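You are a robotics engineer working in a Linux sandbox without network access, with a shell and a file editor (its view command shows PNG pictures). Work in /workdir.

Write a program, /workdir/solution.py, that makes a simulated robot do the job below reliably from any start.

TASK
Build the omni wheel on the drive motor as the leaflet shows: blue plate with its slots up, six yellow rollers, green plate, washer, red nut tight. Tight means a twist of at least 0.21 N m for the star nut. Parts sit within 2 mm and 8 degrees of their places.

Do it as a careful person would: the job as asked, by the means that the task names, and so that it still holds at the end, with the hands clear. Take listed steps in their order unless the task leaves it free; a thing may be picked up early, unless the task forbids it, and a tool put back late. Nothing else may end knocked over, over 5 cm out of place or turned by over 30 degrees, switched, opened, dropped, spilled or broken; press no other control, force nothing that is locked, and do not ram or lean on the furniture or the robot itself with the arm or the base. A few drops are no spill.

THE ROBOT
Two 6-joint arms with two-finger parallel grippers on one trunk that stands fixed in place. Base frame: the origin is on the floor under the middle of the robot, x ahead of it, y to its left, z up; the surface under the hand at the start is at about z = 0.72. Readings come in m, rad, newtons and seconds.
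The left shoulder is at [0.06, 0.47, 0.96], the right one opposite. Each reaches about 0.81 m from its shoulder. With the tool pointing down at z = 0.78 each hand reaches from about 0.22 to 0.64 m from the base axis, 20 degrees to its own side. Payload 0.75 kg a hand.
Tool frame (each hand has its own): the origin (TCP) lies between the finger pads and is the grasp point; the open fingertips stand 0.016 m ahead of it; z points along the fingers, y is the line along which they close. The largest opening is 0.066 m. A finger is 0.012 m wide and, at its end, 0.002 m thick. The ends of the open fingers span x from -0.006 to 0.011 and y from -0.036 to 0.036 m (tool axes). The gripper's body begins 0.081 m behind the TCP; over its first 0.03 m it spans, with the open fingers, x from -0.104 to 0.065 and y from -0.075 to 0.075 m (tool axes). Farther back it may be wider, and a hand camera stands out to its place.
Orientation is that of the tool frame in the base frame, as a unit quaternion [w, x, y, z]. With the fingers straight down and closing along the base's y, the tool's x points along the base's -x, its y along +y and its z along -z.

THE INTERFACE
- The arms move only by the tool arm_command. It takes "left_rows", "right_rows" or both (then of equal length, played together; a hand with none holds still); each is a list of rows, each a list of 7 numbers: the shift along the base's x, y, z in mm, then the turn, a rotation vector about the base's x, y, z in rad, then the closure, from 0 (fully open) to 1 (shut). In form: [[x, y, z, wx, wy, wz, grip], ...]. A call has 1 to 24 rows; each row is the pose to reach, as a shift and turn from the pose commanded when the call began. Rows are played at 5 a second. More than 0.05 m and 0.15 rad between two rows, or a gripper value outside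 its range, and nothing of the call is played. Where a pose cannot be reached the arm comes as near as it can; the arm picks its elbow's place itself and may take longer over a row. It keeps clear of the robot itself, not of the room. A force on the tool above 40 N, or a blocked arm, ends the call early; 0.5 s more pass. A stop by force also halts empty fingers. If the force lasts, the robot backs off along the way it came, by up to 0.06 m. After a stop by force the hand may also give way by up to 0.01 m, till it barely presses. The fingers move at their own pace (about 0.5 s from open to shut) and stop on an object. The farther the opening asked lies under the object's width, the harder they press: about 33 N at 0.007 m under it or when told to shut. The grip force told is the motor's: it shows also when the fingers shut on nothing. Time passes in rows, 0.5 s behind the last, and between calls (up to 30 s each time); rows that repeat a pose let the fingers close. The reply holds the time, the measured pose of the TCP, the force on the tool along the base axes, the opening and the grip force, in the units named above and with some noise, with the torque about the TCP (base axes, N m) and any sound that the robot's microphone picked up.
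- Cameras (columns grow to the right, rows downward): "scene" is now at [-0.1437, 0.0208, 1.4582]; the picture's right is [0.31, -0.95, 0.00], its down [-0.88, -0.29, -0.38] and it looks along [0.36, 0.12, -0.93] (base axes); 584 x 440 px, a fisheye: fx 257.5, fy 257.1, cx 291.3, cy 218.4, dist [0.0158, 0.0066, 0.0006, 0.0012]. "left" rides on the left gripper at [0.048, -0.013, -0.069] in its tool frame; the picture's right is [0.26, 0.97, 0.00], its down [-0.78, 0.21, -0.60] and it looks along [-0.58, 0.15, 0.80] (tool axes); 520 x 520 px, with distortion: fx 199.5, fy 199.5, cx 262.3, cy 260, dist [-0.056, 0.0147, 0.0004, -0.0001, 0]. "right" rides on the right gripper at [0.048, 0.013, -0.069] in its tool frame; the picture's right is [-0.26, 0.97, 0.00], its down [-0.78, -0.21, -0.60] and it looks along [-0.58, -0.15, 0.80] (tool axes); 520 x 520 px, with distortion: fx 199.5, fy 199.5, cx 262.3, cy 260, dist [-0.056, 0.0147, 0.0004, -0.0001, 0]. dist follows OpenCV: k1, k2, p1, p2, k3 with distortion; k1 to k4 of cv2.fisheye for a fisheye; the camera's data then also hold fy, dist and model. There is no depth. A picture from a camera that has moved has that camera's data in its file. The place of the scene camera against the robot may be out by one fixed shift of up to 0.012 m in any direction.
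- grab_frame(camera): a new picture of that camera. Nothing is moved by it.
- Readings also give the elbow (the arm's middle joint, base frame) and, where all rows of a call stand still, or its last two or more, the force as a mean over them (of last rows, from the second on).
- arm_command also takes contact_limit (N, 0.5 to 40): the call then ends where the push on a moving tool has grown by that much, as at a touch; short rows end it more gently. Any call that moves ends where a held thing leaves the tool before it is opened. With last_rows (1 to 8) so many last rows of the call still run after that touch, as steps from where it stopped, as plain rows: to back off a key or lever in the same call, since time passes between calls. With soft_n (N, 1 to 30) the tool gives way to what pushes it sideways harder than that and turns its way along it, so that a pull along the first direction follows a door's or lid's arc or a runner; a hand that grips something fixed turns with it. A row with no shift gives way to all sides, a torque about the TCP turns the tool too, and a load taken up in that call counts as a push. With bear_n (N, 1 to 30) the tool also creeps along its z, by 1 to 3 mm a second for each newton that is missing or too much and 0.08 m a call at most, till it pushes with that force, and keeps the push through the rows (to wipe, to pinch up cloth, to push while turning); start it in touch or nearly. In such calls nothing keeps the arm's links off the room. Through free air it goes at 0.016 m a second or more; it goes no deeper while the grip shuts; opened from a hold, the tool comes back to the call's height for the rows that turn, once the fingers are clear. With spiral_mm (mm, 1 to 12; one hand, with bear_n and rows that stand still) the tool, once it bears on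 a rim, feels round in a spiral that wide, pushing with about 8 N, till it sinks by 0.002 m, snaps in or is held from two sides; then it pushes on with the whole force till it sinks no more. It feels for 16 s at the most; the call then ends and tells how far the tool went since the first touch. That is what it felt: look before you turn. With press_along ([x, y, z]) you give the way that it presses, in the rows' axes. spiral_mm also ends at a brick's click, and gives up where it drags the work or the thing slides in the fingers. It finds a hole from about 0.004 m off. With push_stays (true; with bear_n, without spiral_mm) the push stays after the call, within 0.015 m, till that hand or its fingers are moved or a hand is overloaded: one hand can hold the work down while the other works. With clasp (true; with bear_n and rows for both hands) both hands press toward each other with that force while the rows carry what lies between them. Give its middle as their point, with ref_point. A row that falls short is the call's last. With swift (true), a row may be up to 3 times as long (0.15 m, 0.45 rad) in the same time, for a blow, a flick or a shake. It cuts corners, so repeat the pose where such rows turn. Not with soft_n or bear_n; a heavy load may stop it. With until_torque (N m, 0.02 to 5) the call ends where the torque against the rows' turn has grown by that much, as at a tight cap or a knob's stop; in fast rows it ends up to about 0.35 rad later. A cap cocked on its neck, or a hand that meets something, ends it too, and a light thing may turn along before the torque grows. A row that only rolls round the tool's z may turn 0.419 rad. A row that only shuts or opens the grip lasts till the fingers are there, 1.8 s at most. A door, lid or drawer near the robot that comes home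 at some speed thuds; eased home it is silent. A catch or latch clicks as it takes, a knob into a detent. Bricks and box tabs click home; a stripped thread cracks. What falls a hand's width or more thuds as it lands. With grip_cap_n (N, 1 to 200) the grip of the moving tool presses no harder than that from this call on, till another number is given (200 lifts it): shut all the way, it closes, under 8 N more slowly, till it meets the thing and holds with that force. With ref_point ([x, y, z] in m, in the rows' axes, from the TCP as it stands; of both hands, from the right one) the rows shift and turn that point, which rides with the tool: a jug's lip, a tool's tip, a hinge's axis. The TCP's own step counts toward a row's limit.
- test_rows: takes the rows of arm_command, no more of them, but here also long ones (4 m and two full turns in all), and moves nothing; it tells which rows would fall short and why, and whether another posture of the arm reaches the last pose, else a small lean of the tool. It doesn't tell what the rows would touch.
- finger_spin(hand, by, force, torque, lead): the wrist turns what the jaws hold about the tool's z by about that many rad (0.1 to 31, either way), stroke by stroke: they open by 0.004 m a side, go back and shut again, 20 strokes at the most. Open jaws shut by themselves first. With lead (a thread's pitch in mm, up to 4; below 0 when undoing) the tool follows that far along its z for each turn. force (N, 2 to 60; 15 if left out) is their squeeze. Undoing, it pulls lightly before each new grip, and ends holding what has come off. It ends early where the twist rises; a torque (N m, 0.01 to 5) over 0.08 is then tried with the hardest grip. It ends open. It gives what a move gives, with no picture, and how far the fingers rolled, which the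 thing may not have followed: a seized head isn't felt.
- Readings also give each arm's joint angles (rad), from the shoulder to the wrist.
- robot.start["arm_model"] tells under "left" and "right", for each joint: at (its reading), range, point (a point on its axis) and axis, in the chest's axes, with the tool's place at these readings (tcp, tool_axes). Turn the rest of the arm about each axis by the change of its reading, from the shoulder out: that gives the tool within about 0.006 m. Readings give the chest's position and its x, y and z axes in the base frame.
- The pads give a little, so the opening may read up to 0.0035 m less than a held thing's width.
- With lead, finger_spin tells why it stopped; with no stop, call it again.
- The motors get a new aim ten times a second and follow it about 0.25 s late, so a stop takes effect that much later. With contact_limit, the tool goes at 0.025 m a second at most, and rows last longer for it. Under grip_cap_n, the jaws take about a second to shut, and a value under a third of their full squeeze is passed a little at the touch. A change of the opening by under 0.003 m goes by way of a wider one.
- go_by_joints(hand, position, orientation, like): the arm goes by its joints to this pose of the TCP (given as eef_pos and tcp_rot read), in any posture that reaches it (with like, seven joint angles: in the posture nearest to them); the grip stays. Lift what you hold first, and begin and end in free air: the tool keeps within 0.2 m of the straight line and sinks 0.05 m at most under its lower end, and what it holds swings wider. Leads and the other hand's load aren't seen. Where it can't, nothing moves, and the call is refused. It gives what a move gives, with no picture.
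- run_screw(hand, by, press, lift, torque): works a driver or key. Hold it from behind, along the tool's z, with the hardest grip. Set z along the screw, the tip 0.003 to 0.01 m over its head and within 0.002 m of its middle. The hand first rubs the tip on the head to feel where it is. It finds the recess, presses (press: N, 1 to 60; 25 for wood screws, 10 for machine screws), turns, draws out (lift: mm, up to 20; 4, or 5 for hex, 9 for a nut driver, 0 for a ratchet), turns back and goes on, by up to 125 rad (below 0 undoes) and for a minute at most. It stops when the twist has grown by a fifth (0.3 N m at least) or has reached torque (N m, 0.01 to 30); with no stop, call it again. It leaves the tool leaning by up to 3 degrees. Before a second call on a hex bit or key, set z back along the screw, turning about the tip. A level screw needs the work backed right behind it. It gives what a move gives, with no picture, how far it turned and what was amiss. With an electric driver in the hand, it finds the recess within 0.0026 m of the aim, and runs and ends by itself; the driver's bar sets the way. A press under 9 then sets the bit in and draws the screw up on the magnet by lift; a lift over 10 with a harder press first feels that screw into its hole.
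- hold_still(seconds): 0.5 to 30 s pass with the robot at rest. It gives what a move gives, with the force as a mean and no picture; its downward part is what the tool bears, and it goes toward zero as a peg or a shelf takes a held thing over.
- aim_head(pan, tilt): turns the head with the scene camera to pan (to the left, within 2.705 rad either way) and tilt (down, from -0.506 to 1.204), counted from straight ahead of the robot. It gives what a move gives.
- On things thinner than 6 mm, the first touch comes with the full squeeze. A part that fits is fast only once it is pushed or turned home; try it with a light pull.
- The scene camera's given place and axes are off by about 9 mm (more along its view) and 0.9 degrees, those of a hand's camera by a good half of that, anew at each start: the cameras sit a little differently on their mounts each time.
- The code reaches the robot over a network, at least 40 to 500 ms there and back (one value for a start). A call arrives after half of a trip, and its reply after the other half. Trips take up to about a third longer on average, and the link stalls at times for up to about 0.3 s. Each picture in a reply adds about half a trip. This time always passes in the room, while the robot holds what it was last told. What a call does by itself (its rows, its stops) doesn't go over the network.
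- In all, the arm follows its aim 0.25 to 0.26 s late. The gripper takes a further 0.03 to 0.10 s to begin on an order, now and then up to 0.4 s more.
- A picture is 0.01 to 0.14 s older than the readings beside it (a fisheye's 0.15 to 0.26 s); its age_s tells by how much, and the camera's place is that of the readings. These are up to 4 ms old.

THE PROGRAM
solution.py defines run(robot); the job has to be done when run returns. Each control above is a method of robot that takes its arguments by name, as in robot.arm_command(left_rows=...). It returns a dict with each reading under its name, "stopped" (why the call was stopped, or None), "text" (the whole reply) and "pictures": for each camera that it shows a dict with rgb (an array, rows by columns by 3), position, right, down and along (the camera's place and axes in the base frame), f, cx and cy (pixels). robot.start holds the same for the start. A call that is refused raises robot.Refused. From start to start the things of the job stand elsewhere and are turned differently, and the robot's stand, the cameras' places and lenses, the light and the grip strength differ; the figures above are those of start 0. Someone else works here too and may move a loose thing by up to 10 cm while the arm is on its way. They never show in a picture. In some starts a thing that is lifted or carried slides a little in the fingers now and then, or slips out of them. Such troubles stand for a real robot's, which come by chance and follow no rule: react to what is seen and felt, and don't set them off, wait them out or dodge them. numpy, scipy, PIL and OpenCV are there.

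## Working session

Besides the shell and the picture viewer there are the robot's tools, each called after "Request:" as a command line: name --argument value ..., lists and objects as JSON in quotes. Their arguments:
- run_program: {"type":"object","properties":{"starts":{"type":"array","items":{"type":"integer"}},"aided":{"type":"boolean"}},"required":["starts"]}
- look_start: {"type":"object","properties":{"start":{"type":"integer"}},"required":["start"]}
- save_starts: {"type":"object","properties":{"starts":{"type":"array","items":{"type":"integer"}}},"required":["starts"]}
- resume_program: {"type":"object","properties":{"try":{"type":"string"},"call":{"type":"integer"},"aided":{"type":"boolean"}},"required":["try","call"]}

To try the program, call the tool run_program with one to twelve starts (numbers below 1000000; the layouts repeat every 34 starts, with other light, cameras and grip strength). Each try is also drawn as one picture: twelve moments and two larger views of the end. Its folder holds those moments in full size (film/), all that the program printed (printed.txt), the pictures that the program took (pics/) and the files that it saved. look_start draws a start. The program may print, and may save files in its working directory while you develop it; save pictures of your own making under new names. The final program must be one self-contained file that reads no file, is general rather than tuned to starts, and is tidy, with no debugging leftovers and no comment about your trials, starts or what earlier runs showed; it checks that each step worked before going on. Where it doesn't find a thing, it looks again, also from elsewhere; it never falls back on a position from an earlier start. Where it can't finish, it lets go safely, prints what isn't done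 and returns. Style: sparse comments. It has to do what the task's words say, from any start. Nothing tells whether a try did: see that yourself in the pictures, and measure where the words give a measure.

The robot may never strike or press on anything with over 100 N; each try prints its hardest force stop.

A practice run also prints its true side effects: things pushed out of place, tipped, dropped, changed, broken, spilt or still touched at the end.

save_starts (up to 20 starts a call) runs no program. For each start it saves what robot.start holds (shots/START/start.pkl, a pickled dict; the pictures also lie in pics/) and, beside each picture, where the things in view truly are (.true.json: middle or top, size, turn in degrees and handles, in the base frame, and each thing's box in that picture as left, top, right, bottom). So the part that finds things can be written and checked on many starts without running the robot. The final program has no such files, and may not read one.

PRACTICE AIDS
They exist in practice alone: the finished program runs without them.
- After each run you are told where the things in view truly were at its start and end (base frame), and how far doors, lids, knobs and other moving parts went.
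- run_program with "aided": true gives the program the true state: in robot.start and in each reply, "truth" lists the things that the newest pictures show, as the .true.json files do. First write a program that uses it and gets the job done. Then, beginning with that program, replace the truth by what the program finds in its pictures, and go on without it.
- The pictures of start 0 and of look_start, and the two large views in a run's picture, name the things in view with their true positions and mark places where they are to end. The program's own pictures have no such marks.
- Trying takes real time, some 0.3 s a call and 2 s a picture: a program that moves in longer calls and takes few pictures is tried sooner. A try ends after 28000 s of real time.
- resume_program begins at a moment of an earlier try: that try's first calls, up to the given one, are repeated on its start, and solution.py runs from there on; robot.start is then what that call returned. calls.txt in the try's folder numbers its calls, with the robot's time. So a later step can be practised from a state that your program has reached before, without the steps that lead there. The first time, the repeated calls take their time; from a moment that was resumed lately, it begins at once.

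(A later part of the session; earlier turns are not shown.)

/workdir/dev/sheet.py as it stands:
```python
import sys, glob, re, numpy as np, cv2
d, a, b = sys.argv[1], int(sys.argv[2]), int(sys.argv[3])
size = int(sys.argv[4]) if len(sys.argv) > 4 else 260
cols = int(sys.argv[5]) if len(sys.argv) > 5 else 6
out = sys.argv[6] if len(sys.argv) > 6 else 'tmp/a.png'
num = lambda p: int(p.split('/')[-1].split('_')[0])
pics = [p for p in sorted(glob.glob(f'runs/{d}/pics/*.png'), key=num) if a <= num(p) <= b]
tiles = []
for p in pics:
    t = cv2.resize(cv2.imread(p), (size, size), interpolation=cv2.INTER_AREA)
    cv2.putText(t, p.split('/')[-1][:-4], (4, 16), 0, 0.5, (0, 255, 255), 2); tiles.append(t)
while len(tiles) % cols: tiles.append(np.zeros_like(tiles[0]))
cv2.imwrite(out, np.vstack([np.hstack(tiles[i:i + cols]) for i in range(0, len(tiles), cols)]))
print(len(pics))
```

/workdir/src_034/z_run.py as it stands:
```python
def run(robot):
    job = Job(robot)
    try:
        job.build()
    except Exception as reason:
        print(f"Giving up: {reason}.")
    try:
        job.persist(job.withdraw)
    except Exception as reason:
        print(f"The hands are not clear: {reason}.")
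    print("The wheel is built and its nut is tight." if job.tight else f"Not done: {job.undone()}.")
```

View /workdir/tmp/a.png

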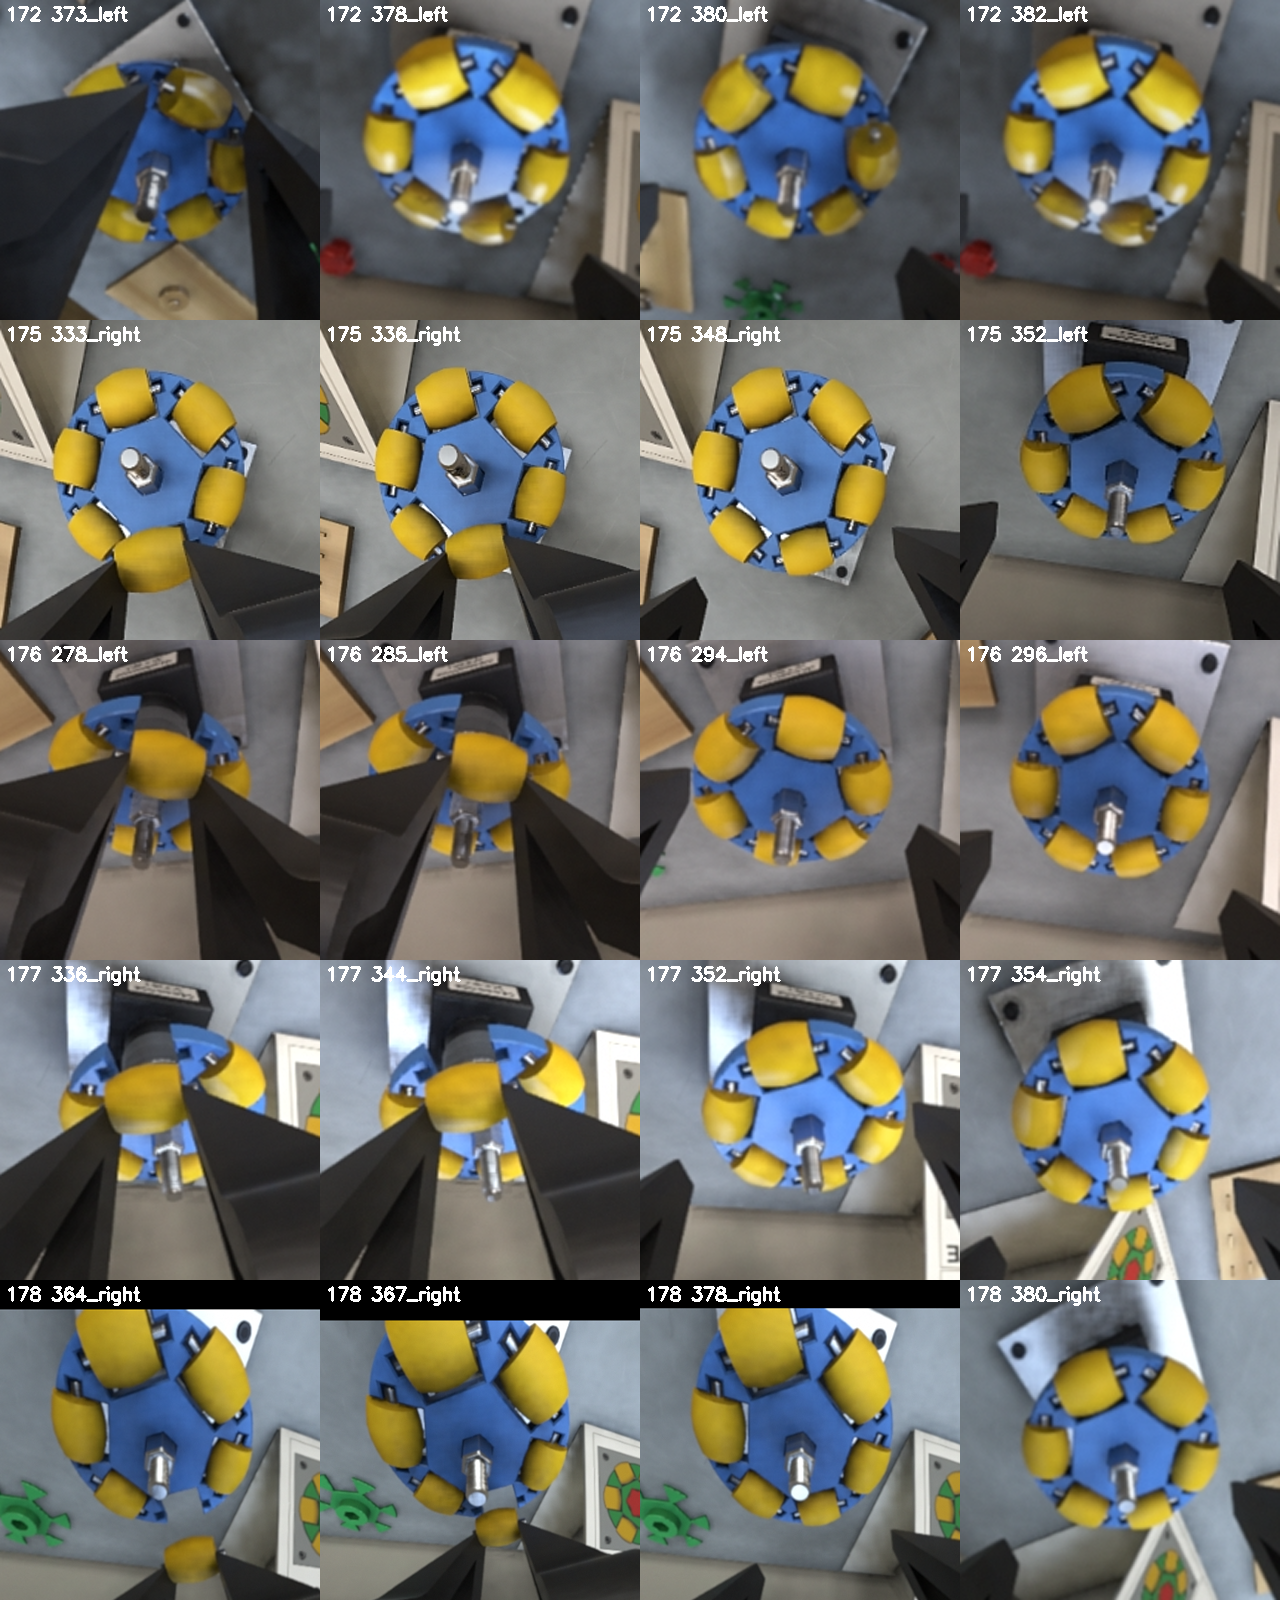

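View /workdir/tmp/b.png

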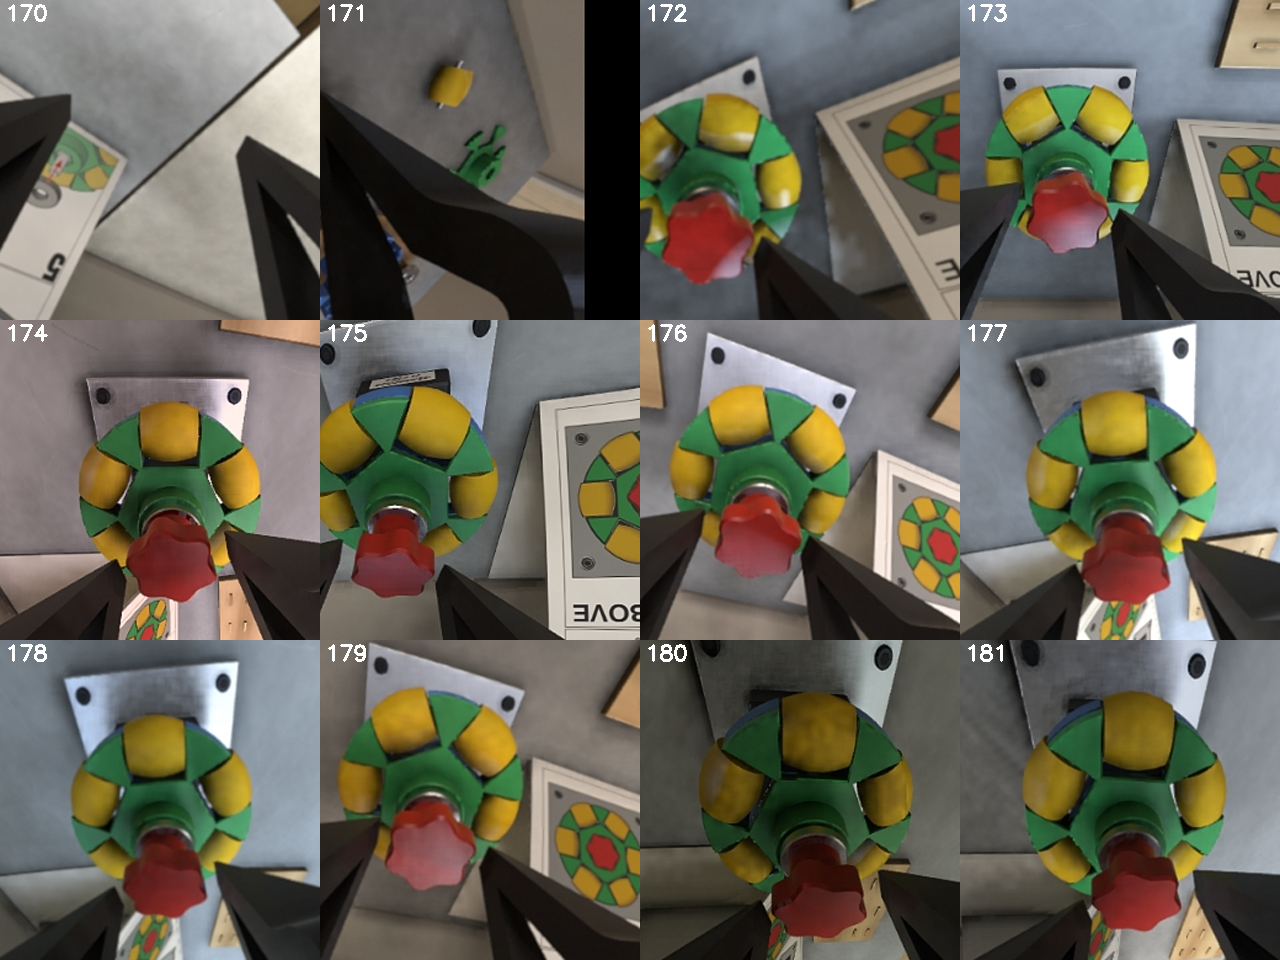

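```bash
cd /workdir && cat src/g_room.py; sed -n 150,300p src/h_gauge.py
```

```text
# ---------------------------------------------------------------- keeping clear

def lattice(xs, ys, zs, pad):
    return np.array([[x, y, z, pad] for x in xs for y in ys for z in zs]) * MM


def finger_points():
    rows = [lattice([25], [8, 26], [-51], 4)]
    for h in (0, 2, 4, 7, 10, 14, 18, 23, 29, 36, 44, 54, 66, 78):
        (x0, y0, _), *_, (x1, y1, _) = finger_section(min(h, 60))
        rows.append(lattice(np.linspace(x0, x1, 5), np.linspace(y0, y1, 2 + h // 20), [16.16 - h], 0.05 * h))
    return np.vstack(rows)


# Rows of x, y, z and a radius, in the tool's frame.
FINGER = finger_points()
GRIPPER = np.vstack([lattice([-13, 13], np.linspace(-67, 67, 11), [-86, -103], 12),
                     lattice([-35, -55], [-13, 13], [-108, -125], 14),
                     lattice([-73, -93], [-13, 13], [-91, -115], 14),
                     lattice([35, 54], [-13, 13], [-74, -85], 14),
                     lattice([0], [0], [-135, -155, -178, -200], 42)])

LEAFLET_FACE = pose((-0.096, 0, 0), ry(0.505))
# The leaflet's stand counts from the table under its middle; wall, window sill and table count from the motor.
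STAND = Shape([apply(LEAFLET_FACE, box((-3, -214, -20), (200, 214, 306)))], 1.0)
STAND_ROOM = Shape([apply(LEAFLET_FACE, box((-3, -230, -20), (200, 230, 320)))], 1.0)
WALL = Shape([box((193, -1500, -500), (600, 1500, 1500)), box((135, -275, 270), (300, 1500, 325))], 1.0)
# The robot's own deck and the feet of its arms, with the room that it keeps around them.
DECK = Shape([box((-500, -700, 0), (198, 700, 824))]
             + [lathe([(120, 800), (120, 910)], 12) + [0.06, y, 0] for y in (-0.47, 0.47)], 1.0)
TABLE_X, TABLE_Y = (-0.205, 0.195), (-0.38, 0.54)
SLAB = Shape([box((-2000, -2000, -300), (2000, 2000, 0))], 1.0)
CRUISE = 30 * MM


class Hand:
    """The hand as bunches of small balls in the tool's frame, with a part of some kind held at pose T."""

    def __init__(self, opening, margin=0.0, kind=None, T=None):
        one = FINGER + [0, opening / 2, 0, 0]
        sets = [GRIPPER, one, one * [1, -1, 1, 1]]
        if kind:
            load = apply(T, kind.shape.points[::len(kind.shape.points) // 70])
            sets.append(np.c_[load, np.zeros(len(load))])
        bunches = [self.bunched(balls + [0, 0, 0, margin]) for balls in sets]
        self.balls = np.concatenate(bunches)
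        self.body = np.arange(len(self.balls)) < len(bunches[0])
        self.middles = self.balls[..., :3].mean(1)
        self.radii = (np.linalg.norm(self.balls[..., :3] - self.middles[:, None], axis=-1) + self.balls[..., 3]).max(1)

    def bunched(self, balls):
        if len(balls) <= 24:
            return np.resize(balls, (1, 24, 4))
        balls = balls[np.argsort(balls[:, np.ptp(balls[:, :3], axis=0).argmax()])]
        return np.concatenate([self.bunched(half) for half in np.array_split(balls, 2)])

    def clearance(self, chain, qs, obstacles):
        """How far body and forearm, and how far fingers and load stay from each obstacle at some joint angles.

        The obstacles are pairs of shape and pose; 30 mm is as good as more."""
        frames = [chain.frames(q) for q in qs]
        tools = np.array([T for T, _, _ in frames])
        turns, places = tools[:, :3, :3].swapaxes(1, 2), tools[:, None, :3, 3]
        fore = np.linspace(*np.array([joints[2:4] for _, _, joints in frames]).swapaxes(0, 1), 8, axis=1)
        middles = np.concatenate([self.middles @ turns + places, fore], 1)
        radii, count = np.r_[self.radii, np.full(8, 0.04)], len(self.radii)
        rooms = np.full((len(obstacles), *middles.shape[:2]), 0.03)
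        for room, (shape, T) in zip(rooms, obstacles):
            i, j = np.nonzero(((middles - T[:3, 3]) ** 2).sum(-1) < (shape.size + 0.03 + radii) ** 2)
            if len(i):
                back = inv(T)
                far = shape.depth(apply(back, middles[i, j])) - radii[j]
                near = (far < 0.03) & (j < count)
                if near.any():
                    balls = self.balls[j[near]]
                    X = apply(back, balls[..., :3] @ turns[i[near]] + places[i[near]])
                    far[near] = (shape.depth(X.reshape(-1, 3)).reshape(-1, 24) - balls[..., 3]).min(1)
                room[i, j] = np.minimum(far, 0.03)
        body = np.r_[self.body, np.ones(8, bool)]
        return rooms[..., body].min(-1).T, rooms[..., ~body].min(-1).T, middles

    def lowest(self, T):
        """The height of the body's lowest point, and that of the fingers'."""
        z = apply(T, self.balls[..., :3])[..., 2]
        return (z - self.balls[..., 3])[self.body].min(), z[~self.body].min()


class Router:
    """Finds joint angles to pass on a clear way from q0 to q1."""

    ROOM = 0.018
    WEIGHTS = np.array([60, 60, 40, 20, 20, 10])

    def __init__(self, chain, q0, q1, hand, obstacles):
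        self.chain, self.hand = chain, hand
        self.obstacles = obstacles + [(SLAB, pose(UP * (TABLE + CRUISE)))]
        wide, fine, self.ends = hand.clearance(chain, [q0, q1], self.obstacles)
        self.slack = np.minimum(np.minimum(wide, fine), self.ROOM) - 2 * MM
        self.widening = 0.08
        # The ways found out of either end.
        self.trees = [[q0]], [[q1]]

    def find(self):
        """A way and the pace for it. Wide ways are tried first; narrow ones are taken slowly."""
        for pace in (0.04, 0.02, 0.01, 0.01, 0.01, 0.01):
            self.trees = [tree[:1] for tree in self.trees]
            way = self.plain()
            if way:
                return way, pace
            self.slack = np.minimum(self.slack, np.maximum(self.slack - 3 * MM, 2 * MM))
        return self.winding(2 * MM) or self.winding(-1 * MM), 0.01

    def length(self, a, b):
        return np.abs(b - a) @ self.WEIGHTS

    def clear(self, a, b):
        qs = np.linspace(a, b, 2 + int(self.length(a, b)))
        for some in (qs[::-9], qs[1::3], qs[::3], qs[2::3]):
            if len(some):
                wide, fine, middles = self.hand.clearance(self.chain, some, self.obstacles)
                # Close to either end an obstacle may come as near as it is there.
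                away = np.linalg.norm(middles[:, None] - self.ends, axis=-1).max(-1, keepdims=True)
                if (np.minimum(wide, fine) < np.minimum((self.slack + self.widening * away).min(1), self.ROOM)).any():
                    return False
        return True

    def plain(self):
        """Tries going straight, then rising and drawing back at either end."""
        rises, costs, tried = (0.0, 0.025, 0.07, 0.14), ([0.0], [0.0]), set()
        for back in (None, 0.0, 0.05, 0.11, 0.2):
            for tree, cost in zip(self.trees, costs) if back is not None else ():
                T = self.chain.fk(tree[0][0])
                sides = [unit((self.chain.shoulder - T[:3, 3]) * [1, 1, 0]), flat(np.pi), flat(-1.9)] if back else [UP]
                for d in (back * side + up * UP for up in rises[not back:] for side in sides):
                    q = self.chain.ik(shifted(T, d))
                    if self.chain.ease(q) > 0:
                        way = next((way for way in tree[:1] + tree[:0:-1][:4] if self.clear(way[-1], q)), None)
                        if way:
                            tree.append(way + [q])
                            cost.append(np.linalg.norm(d) + 0.05 * len(way))
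            for _, i, j in sorted((a + b, i, j) for i, a in enumerate(costs[0]) for j, b in enumerate(costs[1])):
                a, b = self.trees[0][i], self.trees[1][j]
                if (i, j) not in tried and self.clear(a[-1], b[-1]):
                    return a + b[::-1]
                tried.add((i, j))
        return None

    def winding(self, slack):
        """Grows the ways by random steps till two of them meet."""
        self.slack, self.widening, dice = np.minimum(self.slack, slack), 0.03, np.random.default_rng(0)
        for _ in range(2500):
            tree, other = sorted(self.trees, key=lambda tree: len(tree) * dice.random())
            way, aim = tree[int(len(tree) * dice.random() ** 0.5)], other[dice.integers(len(other))][-1]
            q = self.chain.ik(nudged(self.chain.fk(way[-1] + 0.25 * dice.random() * (aim - way[-1])),
                                     dice.normal(size=6) * np.repeat([0.012, 0.1], 3)))
            if self.chain.ease(q) > 0.02 and self.clear(way[-1], q):
                tree.append(way + [q])
                near = min(other, key=lambda way: self.length(way[-1], q))
                if self.clear(q, near[-1]):
                    return self.straightened(tree[-1] + near[::-1] if tree is self.trees[0] else near + tree[-1][::-1])
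        return None

    def straightened(self, way):
        if len(way) < 3:
            return way
        reach = next((i for i in range(len(way) - 1, 1, -1) if self.clear(way[0], way[i])), 1)
        return way[:1] + self.straightened(way[reach:])


def easiest(arm, poses, hand, obstacles, rise=0.0, most_lean=47 * DEG, bold=False):
    """The strain and the index of the least awkward of some poses of the tool, each reached from above.

    If bold, a joint may come close to its limit and a finger may brush something, at a high strain."""
    least, brush = (0.02, 4.5 * MM) if bold else (0.04, -0.3 * MM)
    ranked = []
    for i, T in enumerate(poses):
        lean = np.arccos(np.clip(-T[2, 2], -1, 1))
        ease = arm.chain.ease(arm.true.ik(T)) if lean < most_lean else 0
        if ease > least:
            ranked.append((2 * lean ** 2, ease, i))
    best = (np.inf, None)
    for strain, ease, i in sorted(ranked, key=lambda r: r[0] + 0.35 / r[1]):
        if strain + 0.35 / ease + 0.4 >= best[0]:
            break
        body, tips = hand.lowest(poses[i])
        if tips < TABLE - 2.5 * MM:
            continue
        qs = [arm.true.ik(shifted(poses[i], s * rise * UP)) for s in ((0, 0.15, 0.45, 1) if rise else (0,))]
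        ease = min(map(arm.chain.ease, qs))
        if ease < least:
            continue
        wide, fine, _ = hand.clearance(arm.true, qs, obstacles)
        # Boards and things not yet seen are lower than this.
        wide, fine = min(wide.min(), 3 * (body - TABLE - 0.017)), fine.min()
        if wide > 1 * MM and fine > -brush:
            strain += 0.012 / (wide + 0.002) + 0.002 / (max(fine, 0) + 0.001) + 6 * max(0.3 - fine / MM, 0)
            best = min(best, (strain + 0.35 / ease, i))
    return best


def pinch(arm, roller, obstacles, rise, start=None):
    """Searches all tilts of the hand for the most room to pinch a roller at pose roller, near start if that is given.

    Gives the room, the tool's pose and a start for the next search."""
    hand, dice = Hand(PINCH.opening), np.random.default_rng(0)

    def tool(x):
        R = rz(x[0]) @ ry(-x[1]) @ rz(x[2]) @ DOWN
        return pose(roller[:3, 3] - R @ (TIP + [5 * MM * np.sin(x[3]), 0, -2 * MM]), R)

    def room(x):
        T = tool(x)
        qs = [arm.true.ik(shifted(T, s * rise * UP)) for s in (0, 0.4, 1)]
        body, tips = hand.lowest(T)
        least = min(0.2 * (min(map(arm.chain.ease, qs)) - 0.025), tips - TABLE + 3 * MM, body - TABLE - 0.017,
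                    0.05 * (0.65 - abs(T[:3, 1] @ roller[:3, 0])))
        if least < -0.02:
            return least - 1
        wide, fine, _ = hand.clearance(arm.true, qs, obstacles)
        return min(least, wide.min(), fine.min() + 2 * MM)

    def climb(x, step):
        best = room(x)
        for k in range(250):
            y = x + dice.normal(size=4) * [1, 0.5, 1, 5] * step * 0.988 ** k
            best, x = max((best, x), (room(y), y), key=lambda b: b[0])
        return best, tool(x), x

    if start is not None:
        return climb(start, 0.04)
    toward = heading(roller[:3, 3] - arm.true.shoulder)
    starts = sorted(dice.uniform([toward - 1.3, 0, -3.2, -1], [toward + 1.3, 1, 3.2, 1], (1200, 4)), key=room)
    return max((climb(x, 0.15) for x in starts[-4:]), key=lambda b: b[0])

        return len(outline(view, shape, T, self.in_the_way(view, thing))[0]) / max(len(outline(view, shape, T)[0]), 1)

    def shows(self, view, thing):
        """Whether the picture has a thing's colour where it should be; None if that place is hidden."""
        X = apply(self.predict(view.arm, thing)[0], 0.6 * thing.kind.shape.points[::5])
        uv, far = view.project(X), np.linalg.norm(X, axis=1)
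        seen = view.inside(uv) & (X[:, 2] > 0.02)
        for shape, T in self.in_the_way(view, thing):
            seen &= shape.reach_from_camera(T, unit(X)) > far - 0.4 * thing.kind.radius
        if seen.mean() < 0.3:
            return None
        return bool((view.sample(view.colour(thing.kind.colour), uv[seen]) > 0.3).mean() > 0.45)

    def match(self, view, thing, turns=np.zeros((1, 3)), askew=False):
        """Fits a thing, or the fingers, around where it is expected, without taking the result in.

        turns are the rotations by which the thing may differ from that; askew is for the motor as seen
        by an arm whose errors aren't known yet."""
        T, J = self.predict(view.arm, thing)
        far = np.linalg.norm(T[:3, 3])
        shape, colour = (thing.kind.shape, thing.kind.colour) if thing else (view.fingers, None)
        others = self.in_the_way(view, thing) if thing else ()
        # What no picture tells better: the edges' bias, above all along the line of sight.
        bias = max(0.004, 0.35 * far / view.f[0] / shape.size)
        floor = np.diag([(0.0006 * far) ** 2] * 3 + [(0.7 * bias) ** 2] * 3)
        floor[:3, :3] += bias ** 2 * np.outer(T[:3, 3], T[:3, 3])
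        spread = J @ self.P @ J.T + floor
        across = np.eye(3) - np.outer(T[:3, 3], T[:3, 3]) / far ** 2
        blur = np.sqrt(np.linalg.eigvalsh(across @ spread[:3, :3] @ across)[-1]) * view.f[0] / far
        starts, spans = [(T, T)], (3, 2, 2)

        def possible(T):
            # The green hub has nearly the washer's outline, and seen from its edge any line has.
            return shape is not WASHER.shape or is_washer(view, T, 0.15)

        if thing is None and blur > 1:
            starts, spans = [(start, T) for start in shift_dark_shape(view, shape, T)], (4, 3, 3, 2, 2)
        elif blur > 1 or len(turns) > 1:
            turned = [nudged(T, np.r_[0, 0, 0, turn @ view.T[:3, :3]]) for turn in turns]
            skews = np.zeros((1, 3))
            if askew and blur > 3:
                skews = 1.2 * (np.indices((4, 4, 4)).reshape(3, -1).T - 1.5) @ np.linalg.cholesky(spread[3:, 3:]).T
            radius = min(3 * blur + 1, 45)
            tries = [(*slide_outline(view, shape, nudged(t, np.r_[0, 0, 0, skew]), colour, others, radius), t)
                     for t in turned for skew in skews]
            starts = [t[1:] for t in sorted(tries, key=lambda t: -t[0] * possible(t[1]))[:3 + len(tries) // 14]]
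            spans = (5, 4, 3, 2, 2)
        firm = np.linalg.inv(spread)
        fits = [(fit_shape(view, shape, start, colour, others, (at, firm), spans), at) for start, at in starts]
        fit, centre = max(fits, key=lambda f: f[0].share * min(f[0].count, 10) * possible(f[0].T))
        if askew:
            fit = tilt_motor(view, fit, others, (centre, firm))
        if shape is MOTOR.shape:
            # Its long edges shine, so that each is off as a whole.
            fit.info = fit.info / 4
        d = gap(centre, fit.T)
        soften = np.linalg.inv(np.eye(6) + fit.info @ floor)
        fit.J, fit.turn, fit.odd = J, np.linalg.solve(T, centre), d @ firm @ d
        fit.info, fit.pull = soften @ fit.info, soften @ (fit.info + firm) @ d
        L("fit", view, thing, fit, d, blur)
        if fit.count < 7 or fit.odd > 40 or not possible(fit.T):
            fit.share = 0.0
        return fit

    def accept(self, view, thing, fit):
        if thing:
            thing.T = thing.T @ fit.turn
        self.update(fit.J, fit.info, fit.pull)
        view.T = self.camera(view.arm)

    def measure(self, view, thing, share=0.55, **options):
        """Looks for a thing where it is expected; says whether it was found there."""
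        fit = self.match(view, thing, **options)
        if fit.share >= share:
            self.accept(view, thing, fit)
        return fit.share >= share

    def find_fingers(self, views, share):
        """Takes in where a camera sees its own fingers, from the picture that shows them best."""
        fit, view = max(((self.match(view, None), view) for view in views), key=lambda f: f[0].share)
        if fit.share >= share:
            self.accept(view, None, fit)
        return fit.share >= share

    def follow_swing(self, view, washer):
        """Takes in a swing of the washer in the fingers, if there was one; its top alone doesn't tell which way."""
        back, others = inv(self.lens[view.arm.name]), self.in_the_way(view, washer)
        turn = np.kron(np.eye(2), back[:3, :3])
        firm = turn @ np.diag(np.array([2 * MM, 0.6 * MM, 2 * MM, 0.05, 0.08, 0.05]) ** -2) @ turn.T
        middle, fits = pose(apply(washer.T, WASHER.height / 2 * UP)), {}
        for angle in range(-90, 90, 10):
            T = back @ middle @ pose(R=ry(angle * DEG)) @ inv(middle) @ washer.T
            start = slide_outline(view, WHOLE_WASHER, T, None, others, 5)[1]
            fits[angle] = fit_shape(view, WHOLE_WASHER, start, None, others, (T, firm), (3, 2, 2))
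        best = max(fits.values(), key=lambda fit: fit.share)
        L("swing", [round(100 * fit.share) for fit in fits.values()])
        swung = best.share > max(fits[0].share + 0.06, 0.5)
        if swung:
            washer.T = inv(back) @ best.T
            self.expect(washer, [1, 0.4, 1, 30, 60, 30])
        return swung

    def track(self, view, thing):
        """Measures a thing that may have shifted."""
        self.loosen(thing, [0.3, 0.3, 0.3, 10, 10, 10])
        fit, steady = self.match(view, thing), self.P.copy()
        if fit.share < 0.68 and thing.holder and thing.kind is WASHER and self.follow_swing(view, thing):
            return self.measure(view, thing, 0.45)
        if fit.share < 0.8:
            self.loosen(thing, [4, 4, 4, 120, 120, 120])
            pivots = np.outer(np.arange(-3, 4) * 0.2, view.arm.tool()[:3, 1])
            by_ends = thing.holder and view.arm.grip is BY_ENDS
            if by_ends:
                pivots = np.zeros((1, 3))
            elif thing.holder and not view.arm.grip.final:
                pivots = np.vstack([pivots, np.outer([-0.5, -0.25, 0.25, 0.5], UP)])
            moved = self.match(view, thing, pivots if thing.holder else thing.kind.turns)
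            if moved.share > max(fit.share + 0.17, 0.62):
                if by_ends and (moved.T - fit.T)[2, 3] > 4 * MM:
                    # Glare along an edge makes a roller seem farther off than the fingers could hold it.
                    self.P = steady
                else:
                    self.accept(view, thing, moved)
                return True
            self.P = steady
        if fit.share > 0.45:
            self.accept(view, thing, fit)
        return fit.share > 0.45
```

```bash
cd /workdir && cat runs/035_start172/printed.txt | tail -20; ls runs/035_start172/pics/*.png | sed 's/.*\///' | awk -F_ '$1>=370' | tr '\n' ' '; python3 dev/sheet.py runs/035_start172 382 450 260 6 tmp/a.png
```

```text
The wheel is built and its nut is tight.
370_left.png 373_left.png 378_left.png 380_left.png 382_left.png 387_right.png 390_right.png 396_right.png 398_right.png 401_right.png 414_right.png 417_right.png 420_right.png 427_right.png 429_right.png 432_right.png 439_right.png 446_right.png 452_right.png 456_right.png 460_right.png 463_right.png 470_right.png 472_right.png 475_right.png 484_right.png 489_left.png 492_left.png 501_left.png 507_left.png 510_left.png 513_left.png 522_left.png 527_left.png 532_left.png 537_left.png 543_left.png 548_left.png 554_left.png 560_left.png 565_left.png 570_left.png 576_left.png 581_left.png 584_left.png 592_left.png 597_left.png 605_left.png 611_left.png 630_left.png Traceback (most recent call last):
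  File "/workdir/dev/sheet.py", line 13, in <module>
    cv2.imwrite(out, np.vstack([np.hstack(tiles[i:i + cols]) for i in range(0, len(tiles), cols)]))
                     ~~~~~~~~~^^^^^^^^^^^^^^^^^^^^^^^^^^^^^^^^^^^^^^^^^^^^^^^^^^^^^^^^^^^^^^^^^^^^
    return _nx.concatenate(arrs, 0, dtype=dtype, casting=casting)
           ~~~~~~~~~~~~~~~^^^^^^^^^^^^^^^^^^^^^^^^^^^^^^^^^^^^^^^
ValueError: need at least one array to concatenate
```

View /workdir/tmp/a.png

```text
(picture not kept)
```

```bash
cd /workdir && python3 - <<'E'
import cv2, numpy as np
names="387_right 390_right 396_right 398_right 401_right 414_right 417_right 420_right 427_right 429_right 432_right 439_right 446_right 452_right 456_right 460_right 463_right 470_right 472_right 475_right".split()
t=[]
for n in names:
    im=cv2.resize(cv2.imread(f'runs/035_start172/pics/{n}.png')[60:460,60:460],(300,300),interpolation=cv2.INTER_AREA)
    cv2.putText(im,n,(4,16),0,0.5,(255,255,255),1); t.append(im)
cv2.imwrite('tmp/c.png',np.vstack([np.hstack(t[i:i+5]) for i in range(0,20,5)]))
E
```

```text
(no output)
```

View /workdir/tmp/c.png

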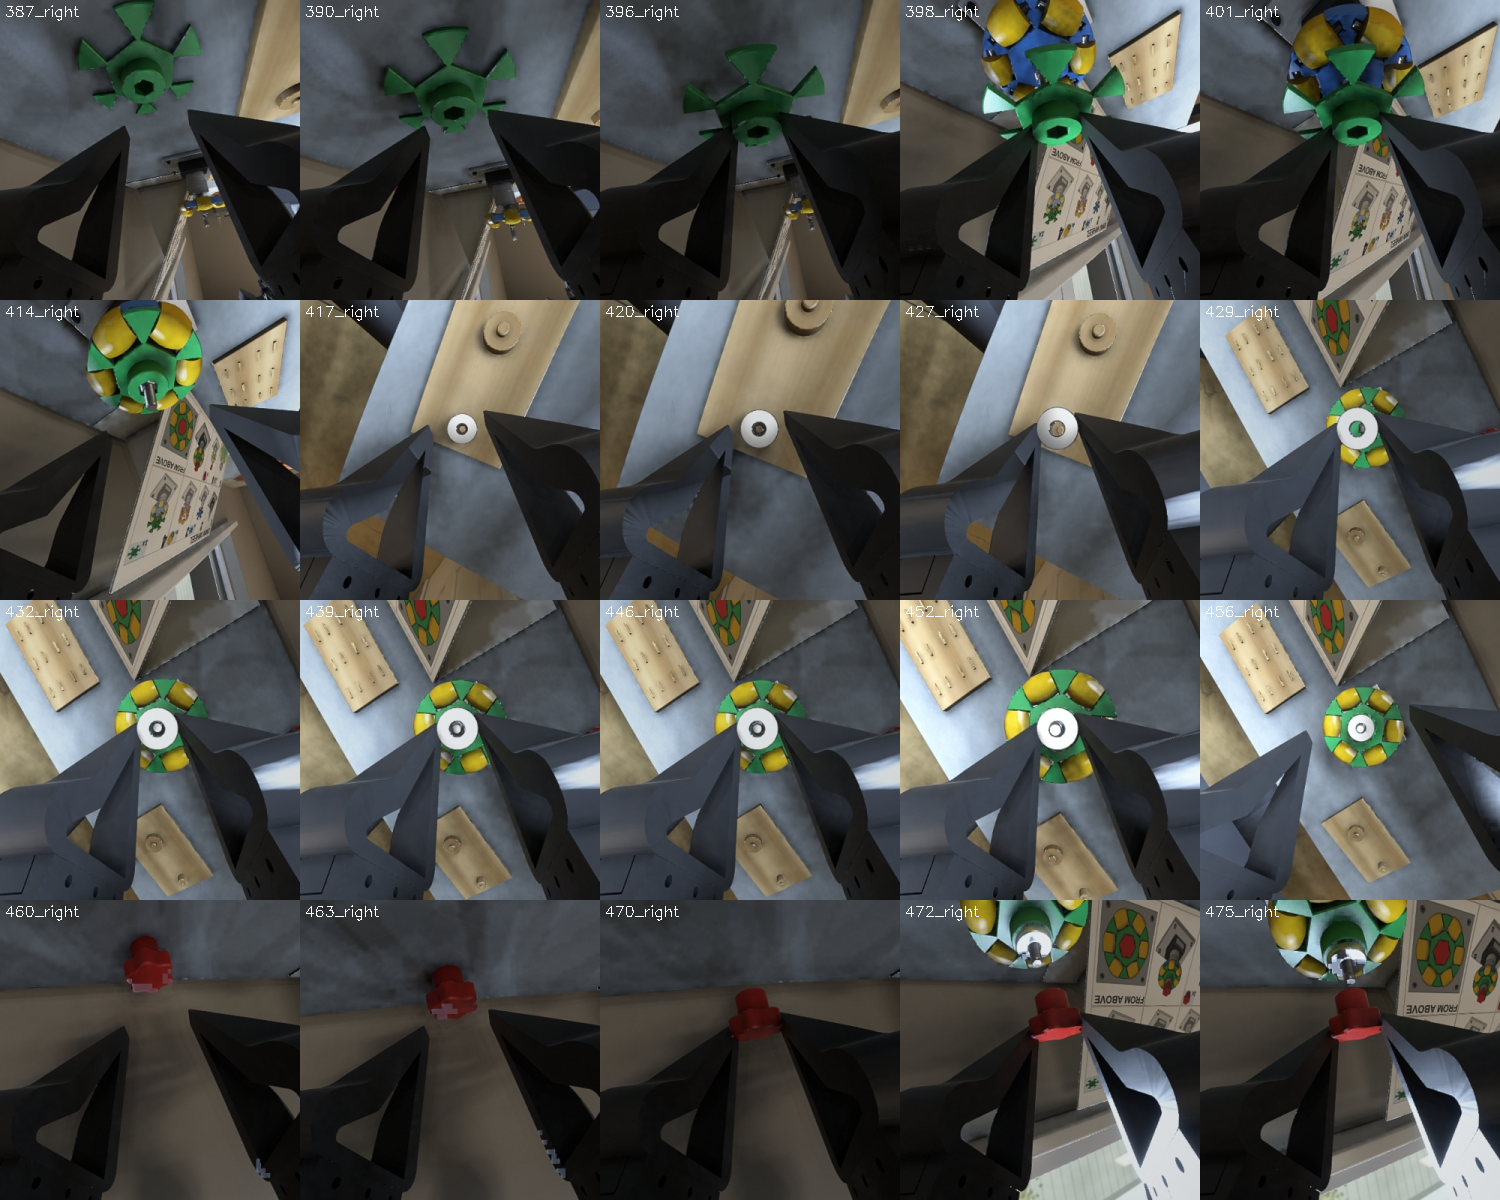

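```bash
cd /workdir && python3 - <<'E'
import cv2, numpy as np, json, glob, re
d='runs/035_start172'
P=np.array([0.45,0.065,0.81])
t=[]
pics = sorted(glob.glob(d + '/pics/*_left.png') + glob.glob(d + '/pics/*_right.png'), key=lambda p: int(re.findall(r'/(\d+)_[lr]', p)[-1]))
print([p.split('/')[-1][:-4] for p in pics])
for n in "370_left 373_left 378_left 380_left 398_right 414_right 456_right 484_right 489_left 605_left 611_left 630_left".split():
    p=f'{d}/pics/{n}.png'
    c=json.load(open(p[:-3]+'json'))
    v=np.array([c['right'],c['down'],c['along']])@(P-c['position'])
    u=np.array([c['cx'],c['cy']])+c['f']*v[:2]/v[2]
    r=int(c['f']*0.075/v[2])
    im=cv2.copyMakeBorder(cv2.imread(p),300,300,300,300,cv2.BORDER_CONSTANT)
    x,y=(u+300).astype(int)
    im=cv2.resize(im[y-r:y+r,x-r:x+r],(400,400),interpolation=cv2.INTER_CUBIC)
    im=(255*(im/255.)**0.7).astype(np.uint8)
    cv2.putText(im,n,(4,16),0,0.5,(255,255,255),1); t.append(im)
cv2.imwrite('tmp/c.png',np.vstack([np.hstack(t[i:i+4]) for i in range(0,12,4)]))
E
ls runs/035_start172 runs/035_start172/film; sed -n 355,386p runs/035_start172/calls.txt | cut -c1-200
```

```text
['000_left', '000_right', '009_left', '012_left', '015_left', '019_right', '022_right', '025_right', '029_left', '032_left', '036_right', '040_right', '044_right', '052_right', '055_right', '058_right', '069_right', '071_right', '075_right', '079_right', '087_right', '091_right', '094_right', '103_right', '110_left', '114_left', '117_left', '126_left', '129_left', '132_left', '141_left', '144_left', '149_left', '157_left', '169_left', '171_left', '173_left', '178_left', '181_left', '188_left', '191_left', '194_left', '204_left', '208_right', '213_right', '220_right', '222_right', '226_right', '233_right', '242_right', '245_right', '248_right',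 '255_right', '257_right', '260_right', '268_right', '274_left', '278_left', '288_left', '290_left', '293_left', '303_left', '308_left', '313_right', '318_right', '325_right', '329_right', '333_right', '340_right', '343_right', '351_right', '356_left', '358_left', '362_left', '366_left', '370_left', '373_left', '378_left', '380_left', '382_left', '387_right', '390_right', '396_right', '398_right', '401_right', '414_right', '417_right', '420_right', '427_right', '429_right', '432_right', '439_right', '446_right', '452_right', '456_right', '460_right', '463_right', '470_right', '472_right', '475_right', '484_right', '489_left', '492_left', '501_left', '507_left', '510_left', '513_left', '522_left', '527_left', '532_left', '537_left', '543_left', '548_left', '554_left', '560_left', '565_left', '570_left', '576_left', '581_left', '584_left', '592_left', '597_left', '605_left', '611_left', '630_left']
runs/035_start172:
calls.txt
film
film.png
pics
printed.txt
solution.py

runs/035_start172/film:
00_0s.png
01_41s.png
02_83s.png
03_126s.png
04_188s.png
05_263s.png
06_362s.png
07_461s.png
08_638s.png
09_747s.png
10_877s.png
11_1004s.png
355 567.5 s arm_command
356 567.5 s grab_frame
357 569.7 s arm_command
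358 570.8 s arm_command
359 570.9 s grab_frame
360 572.4 s arm_command
361 573.4 s arm_command
362 574.5 s arm_command
363 575.7 s arm_command
364 580.9 s arm_command
365 582.1 s arm_command
366 587.3 s arm_command
367 588.2 s arm_command
368 590.3 s arm_command
369 592.2 s arm_command
370 593.4 s arm_command
371 593.5 s grab_frame
372 595.5 s arm_command
373 600.7 s arm_command
374 600.8 s grab_frame
375 602.7 s arm_command
376 603.9 s arm_command
377 604.0 s grab_frame
378 605.1 s arm_command
379 606.1 s arm_command
380 607.3 s arm_command
381 608.5 s arm_command
382 610.3 s arm_command
383 610.3 s grab_frame
384 613.7 s arm_command
385 613.8 s grab_frame
386 615.9 s arm_command
```

View /workdir/tmp/c.png

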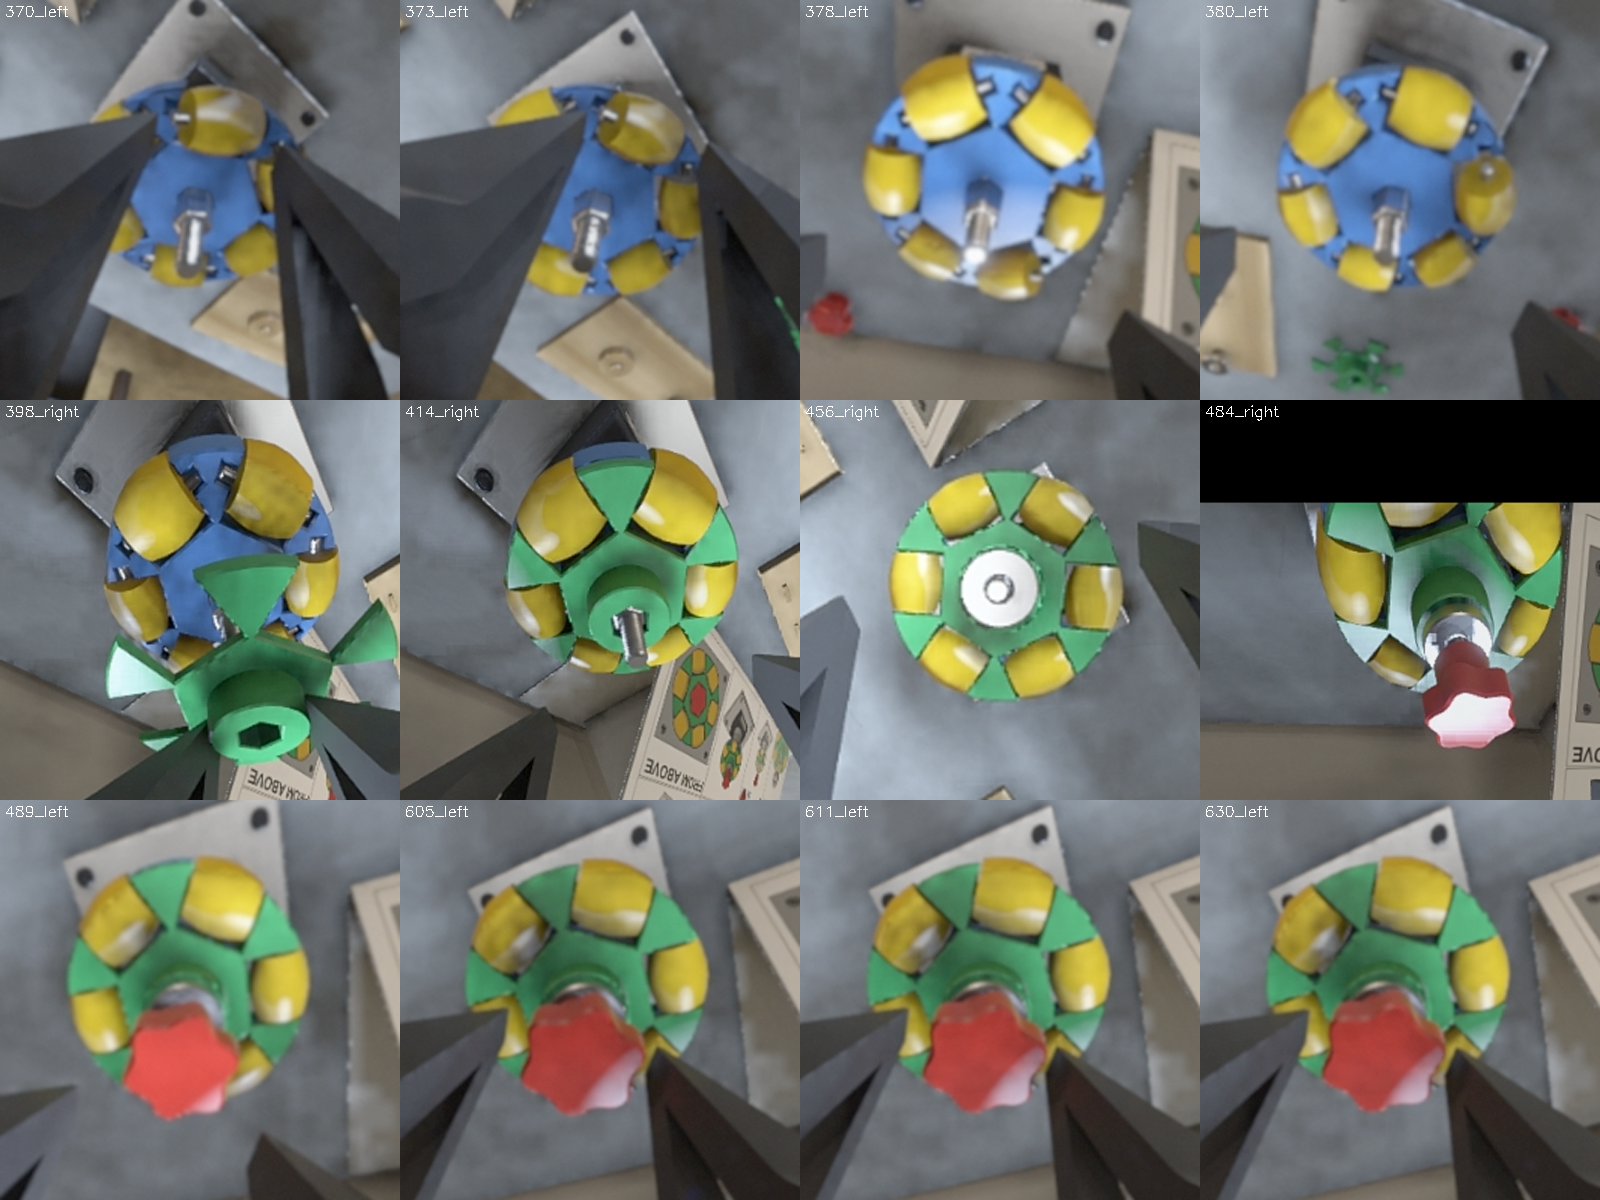

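```bash
cd /workdir && wc -l src/*.py && grep -n "def " src/k_job.py src/i_scene.py src/z_run.py
```

```text
    91 src/a_head.py
   107 src/b_view.py
    94 src/c_shape.py
   156 src/d_fit.py
   344 src/e_arm.py
   103 src/f_parts.py
   234 src/g_room.py
   279 src/h_gauge.py
   170 src/i_scene.py
   894 src/k_job.py
    11 src/z_run.py
  2483 total
src/k_job.py:18:    def __init__(self, kind, base, T, stages, slack=1.6, floor=-100, twins=None):
src/k_job.py:24:    def place(self):
src/k_job.py:27:    def tool(self, grip, up=0.0):
src/k_job.py:34:    def holds(self, thing):
src/k_job.py:45:    def __init__(self, robot):
src/k_job.py:56:    def room(self):
src/k_job.py:59:    def leaflet(self):
src/k_job.py:62:    def obstacles(self, *without):
src/k_job.py:66:    def hand(self, arm, margin=0.0):
src/k_job.py:71:    def home(arm):
src/k_job.py:74:    def travel(self, arm, q):
src/k_job.py:86:    def park(self):
src/k_job.py:91:    def nearest(self, p):
src/k_job.py:95:    def picture(self, arm):
src/k_job.py:98:    def look_at(self, arm, p, distance=0.11, swing=0.0):
src/k_job.py:110:    def head_picture(self):
src/k_job.py:116:    def survey(self):
src/k_job.py:129:    def correct_head(self, shift):
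src/k_job.py:133:    def note_leads(self, strength=0.45):
src/k_job.py:140:    def tune(self, arm):
src/k_job.py:164:    def retune(self):
src/k_job.py:170:    def begin(self):
src/k_job.py:184:    def drop(self, thing):
src/k_job.py:191:    def lose(self, thing):
src/k_job.py:198:    def lying(self, kind):
src/k_job.py:201:    def knows(self, kind, p):
src/k_job.py:204:    def overlaps(self, thing):
src/k_job.py:210:    def aloft(thing):
src/k_job.py:213:    def spot(self, view, wanted, tumbled=False):
src/k_job.py:231:    def identify(self, view, kind, p, tumbled):
src/k_job.py:250:    def inspect(self, p, kind, distance=0.12, swing=0.0, tumbled=False):
src/k_job.py:256:    def look_at_wheel(self, swing):
src/k_job.py:264:    def scan(self, seats):
src/k_job.py:280:    def follow_leads(self, kind, wanted, swings=(0.0,)):
src/k_job.py:288:    def search(self, seats):
src/k_job.py:313:    def __init__(self, robot):
src/k_job.py:322:    def taking(self, arm, thing, grip, wheel=False):
src/k_job.py:333:    def best_take(self, thing, wheel=False):
src/k_job.py:335:        def ways(grips):
src/k_job.py:345:    def placing(self, arm, seat, grip, held):
src/k_job.py:358:    def has_room(self, arm, T, opening, touched):
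src/k_job.py:362:    def dislike(self, arm, grip, p):
src/k_job.py:366:    def choose(self, things, seats):
src/k_job.py:391:        def urgency(pair):
src/k_job.py:398:    def free_spots(self, kind, arms):
src/k_job.py:411:    def stopover(self, arm, seats):
src/k_job.py:442:    def close_in(self, arm, thing, grip, choice):
src/k_job.py:458:        def aim(up):
src/k_job.py:471:    def squeeze(self, arm, kind, grip):
src/k_job.py:481:    def fetch(self, arm, thing, grip):
src/k_job.py:494:    def look_for(self, arm, thing):
src/k_job.py:501:    def look_down(self, arm, seat=None):
src/k_job.py:511:    def lower(self, arm, seat, twin):
src/k_job.py:518:        def aim(up):
src/k_job.py:521:        def height(up):
src/k_job.py:524:        def astray():
src/k_job.py:527:        def look():
src/k_job.py:558:    def let_go(self, arm, seat):
src/k_job.py:573:    def review_base(self, view, seat):
src/k_job.py:581:    def set_aside(self, arm, seats):
src/k_job.py:590:    def enter(self, thing, seats):
src/k_job.py:599:    def put(self, arm, seat, twin):
src/k_job.py:617:    def check_rollers(self, closely):
src/k_job.py:639:    def step(self, seats):
src/k_job.py:662:    def look_behind(self):
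src/k_job.py:668:    def in_shadow(self, p):
src/k_job.py:673:    def clear_way(self):
src/k_job.py:699:    def recover(self):
src/k_job.py:713:    def persist(self, action):
src/k_job.py:726:    def seats_for(self, kind, plate=None):
src/k_job.py:738:    def advance(self):
src/k_job.py:750:    def sweep(self, nut):
src/k_job.py:768:    def about_nut(self, T, angle, sink=0.0):
src/k_job.py:772:    def arc(self, arm, T, angle, pace, sink=0.0):
src/k_job.py:778:    def twist(arm):
src/k_job.py:781:    def firm_up(self, arm, angle, idle):
src/k_job.py:799:    def tighten(self):
src/k_job.py:803:        def length():
src/k_job.py:806:        def start():
src/k_job.py:809:        def height():
src/k_job.py:864:    def wind_back(self, arm, T):
src/k_job.py:871:    def assemble(self):
src/k_job.py:879:    def build(self):
src/k_job.py:884:    def withdraw(self):
src/k_job.py:891:    def undone(self):
src/i_scene.py:12:def find_leaflet(view):
src/i_scene.py:32:def place_leaflet(views, T):
src/i_scene.py:56:def find_motor(view, leaflet):
src/i_scene.py:64:def on_table(room, X, margin=0.0):
src/i_scene.py:69:def bare_table(view, room):
src/i_scene.py:81:def in_view(view, X, covers, behind=0.004):
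src/i_scene.py:89:def sightings(view, kind, room, covers, strength=0.45):
src/i_scene.py:116:def plastic(view, uv):
src/i_scene.py:120:def wheel_sightings(view, kind, room, covers):
src/i_scene.py:131:def is_washer(view, T, facing_by):
src/i_scene.py:137:def is_wooden(view, T):
src/i_scene.py:139:    def warmth(radius, z):
src/i_scene.py:146:def washer_sightings(view, room, covers):
src/z_run.py:1:def run(robot):
```

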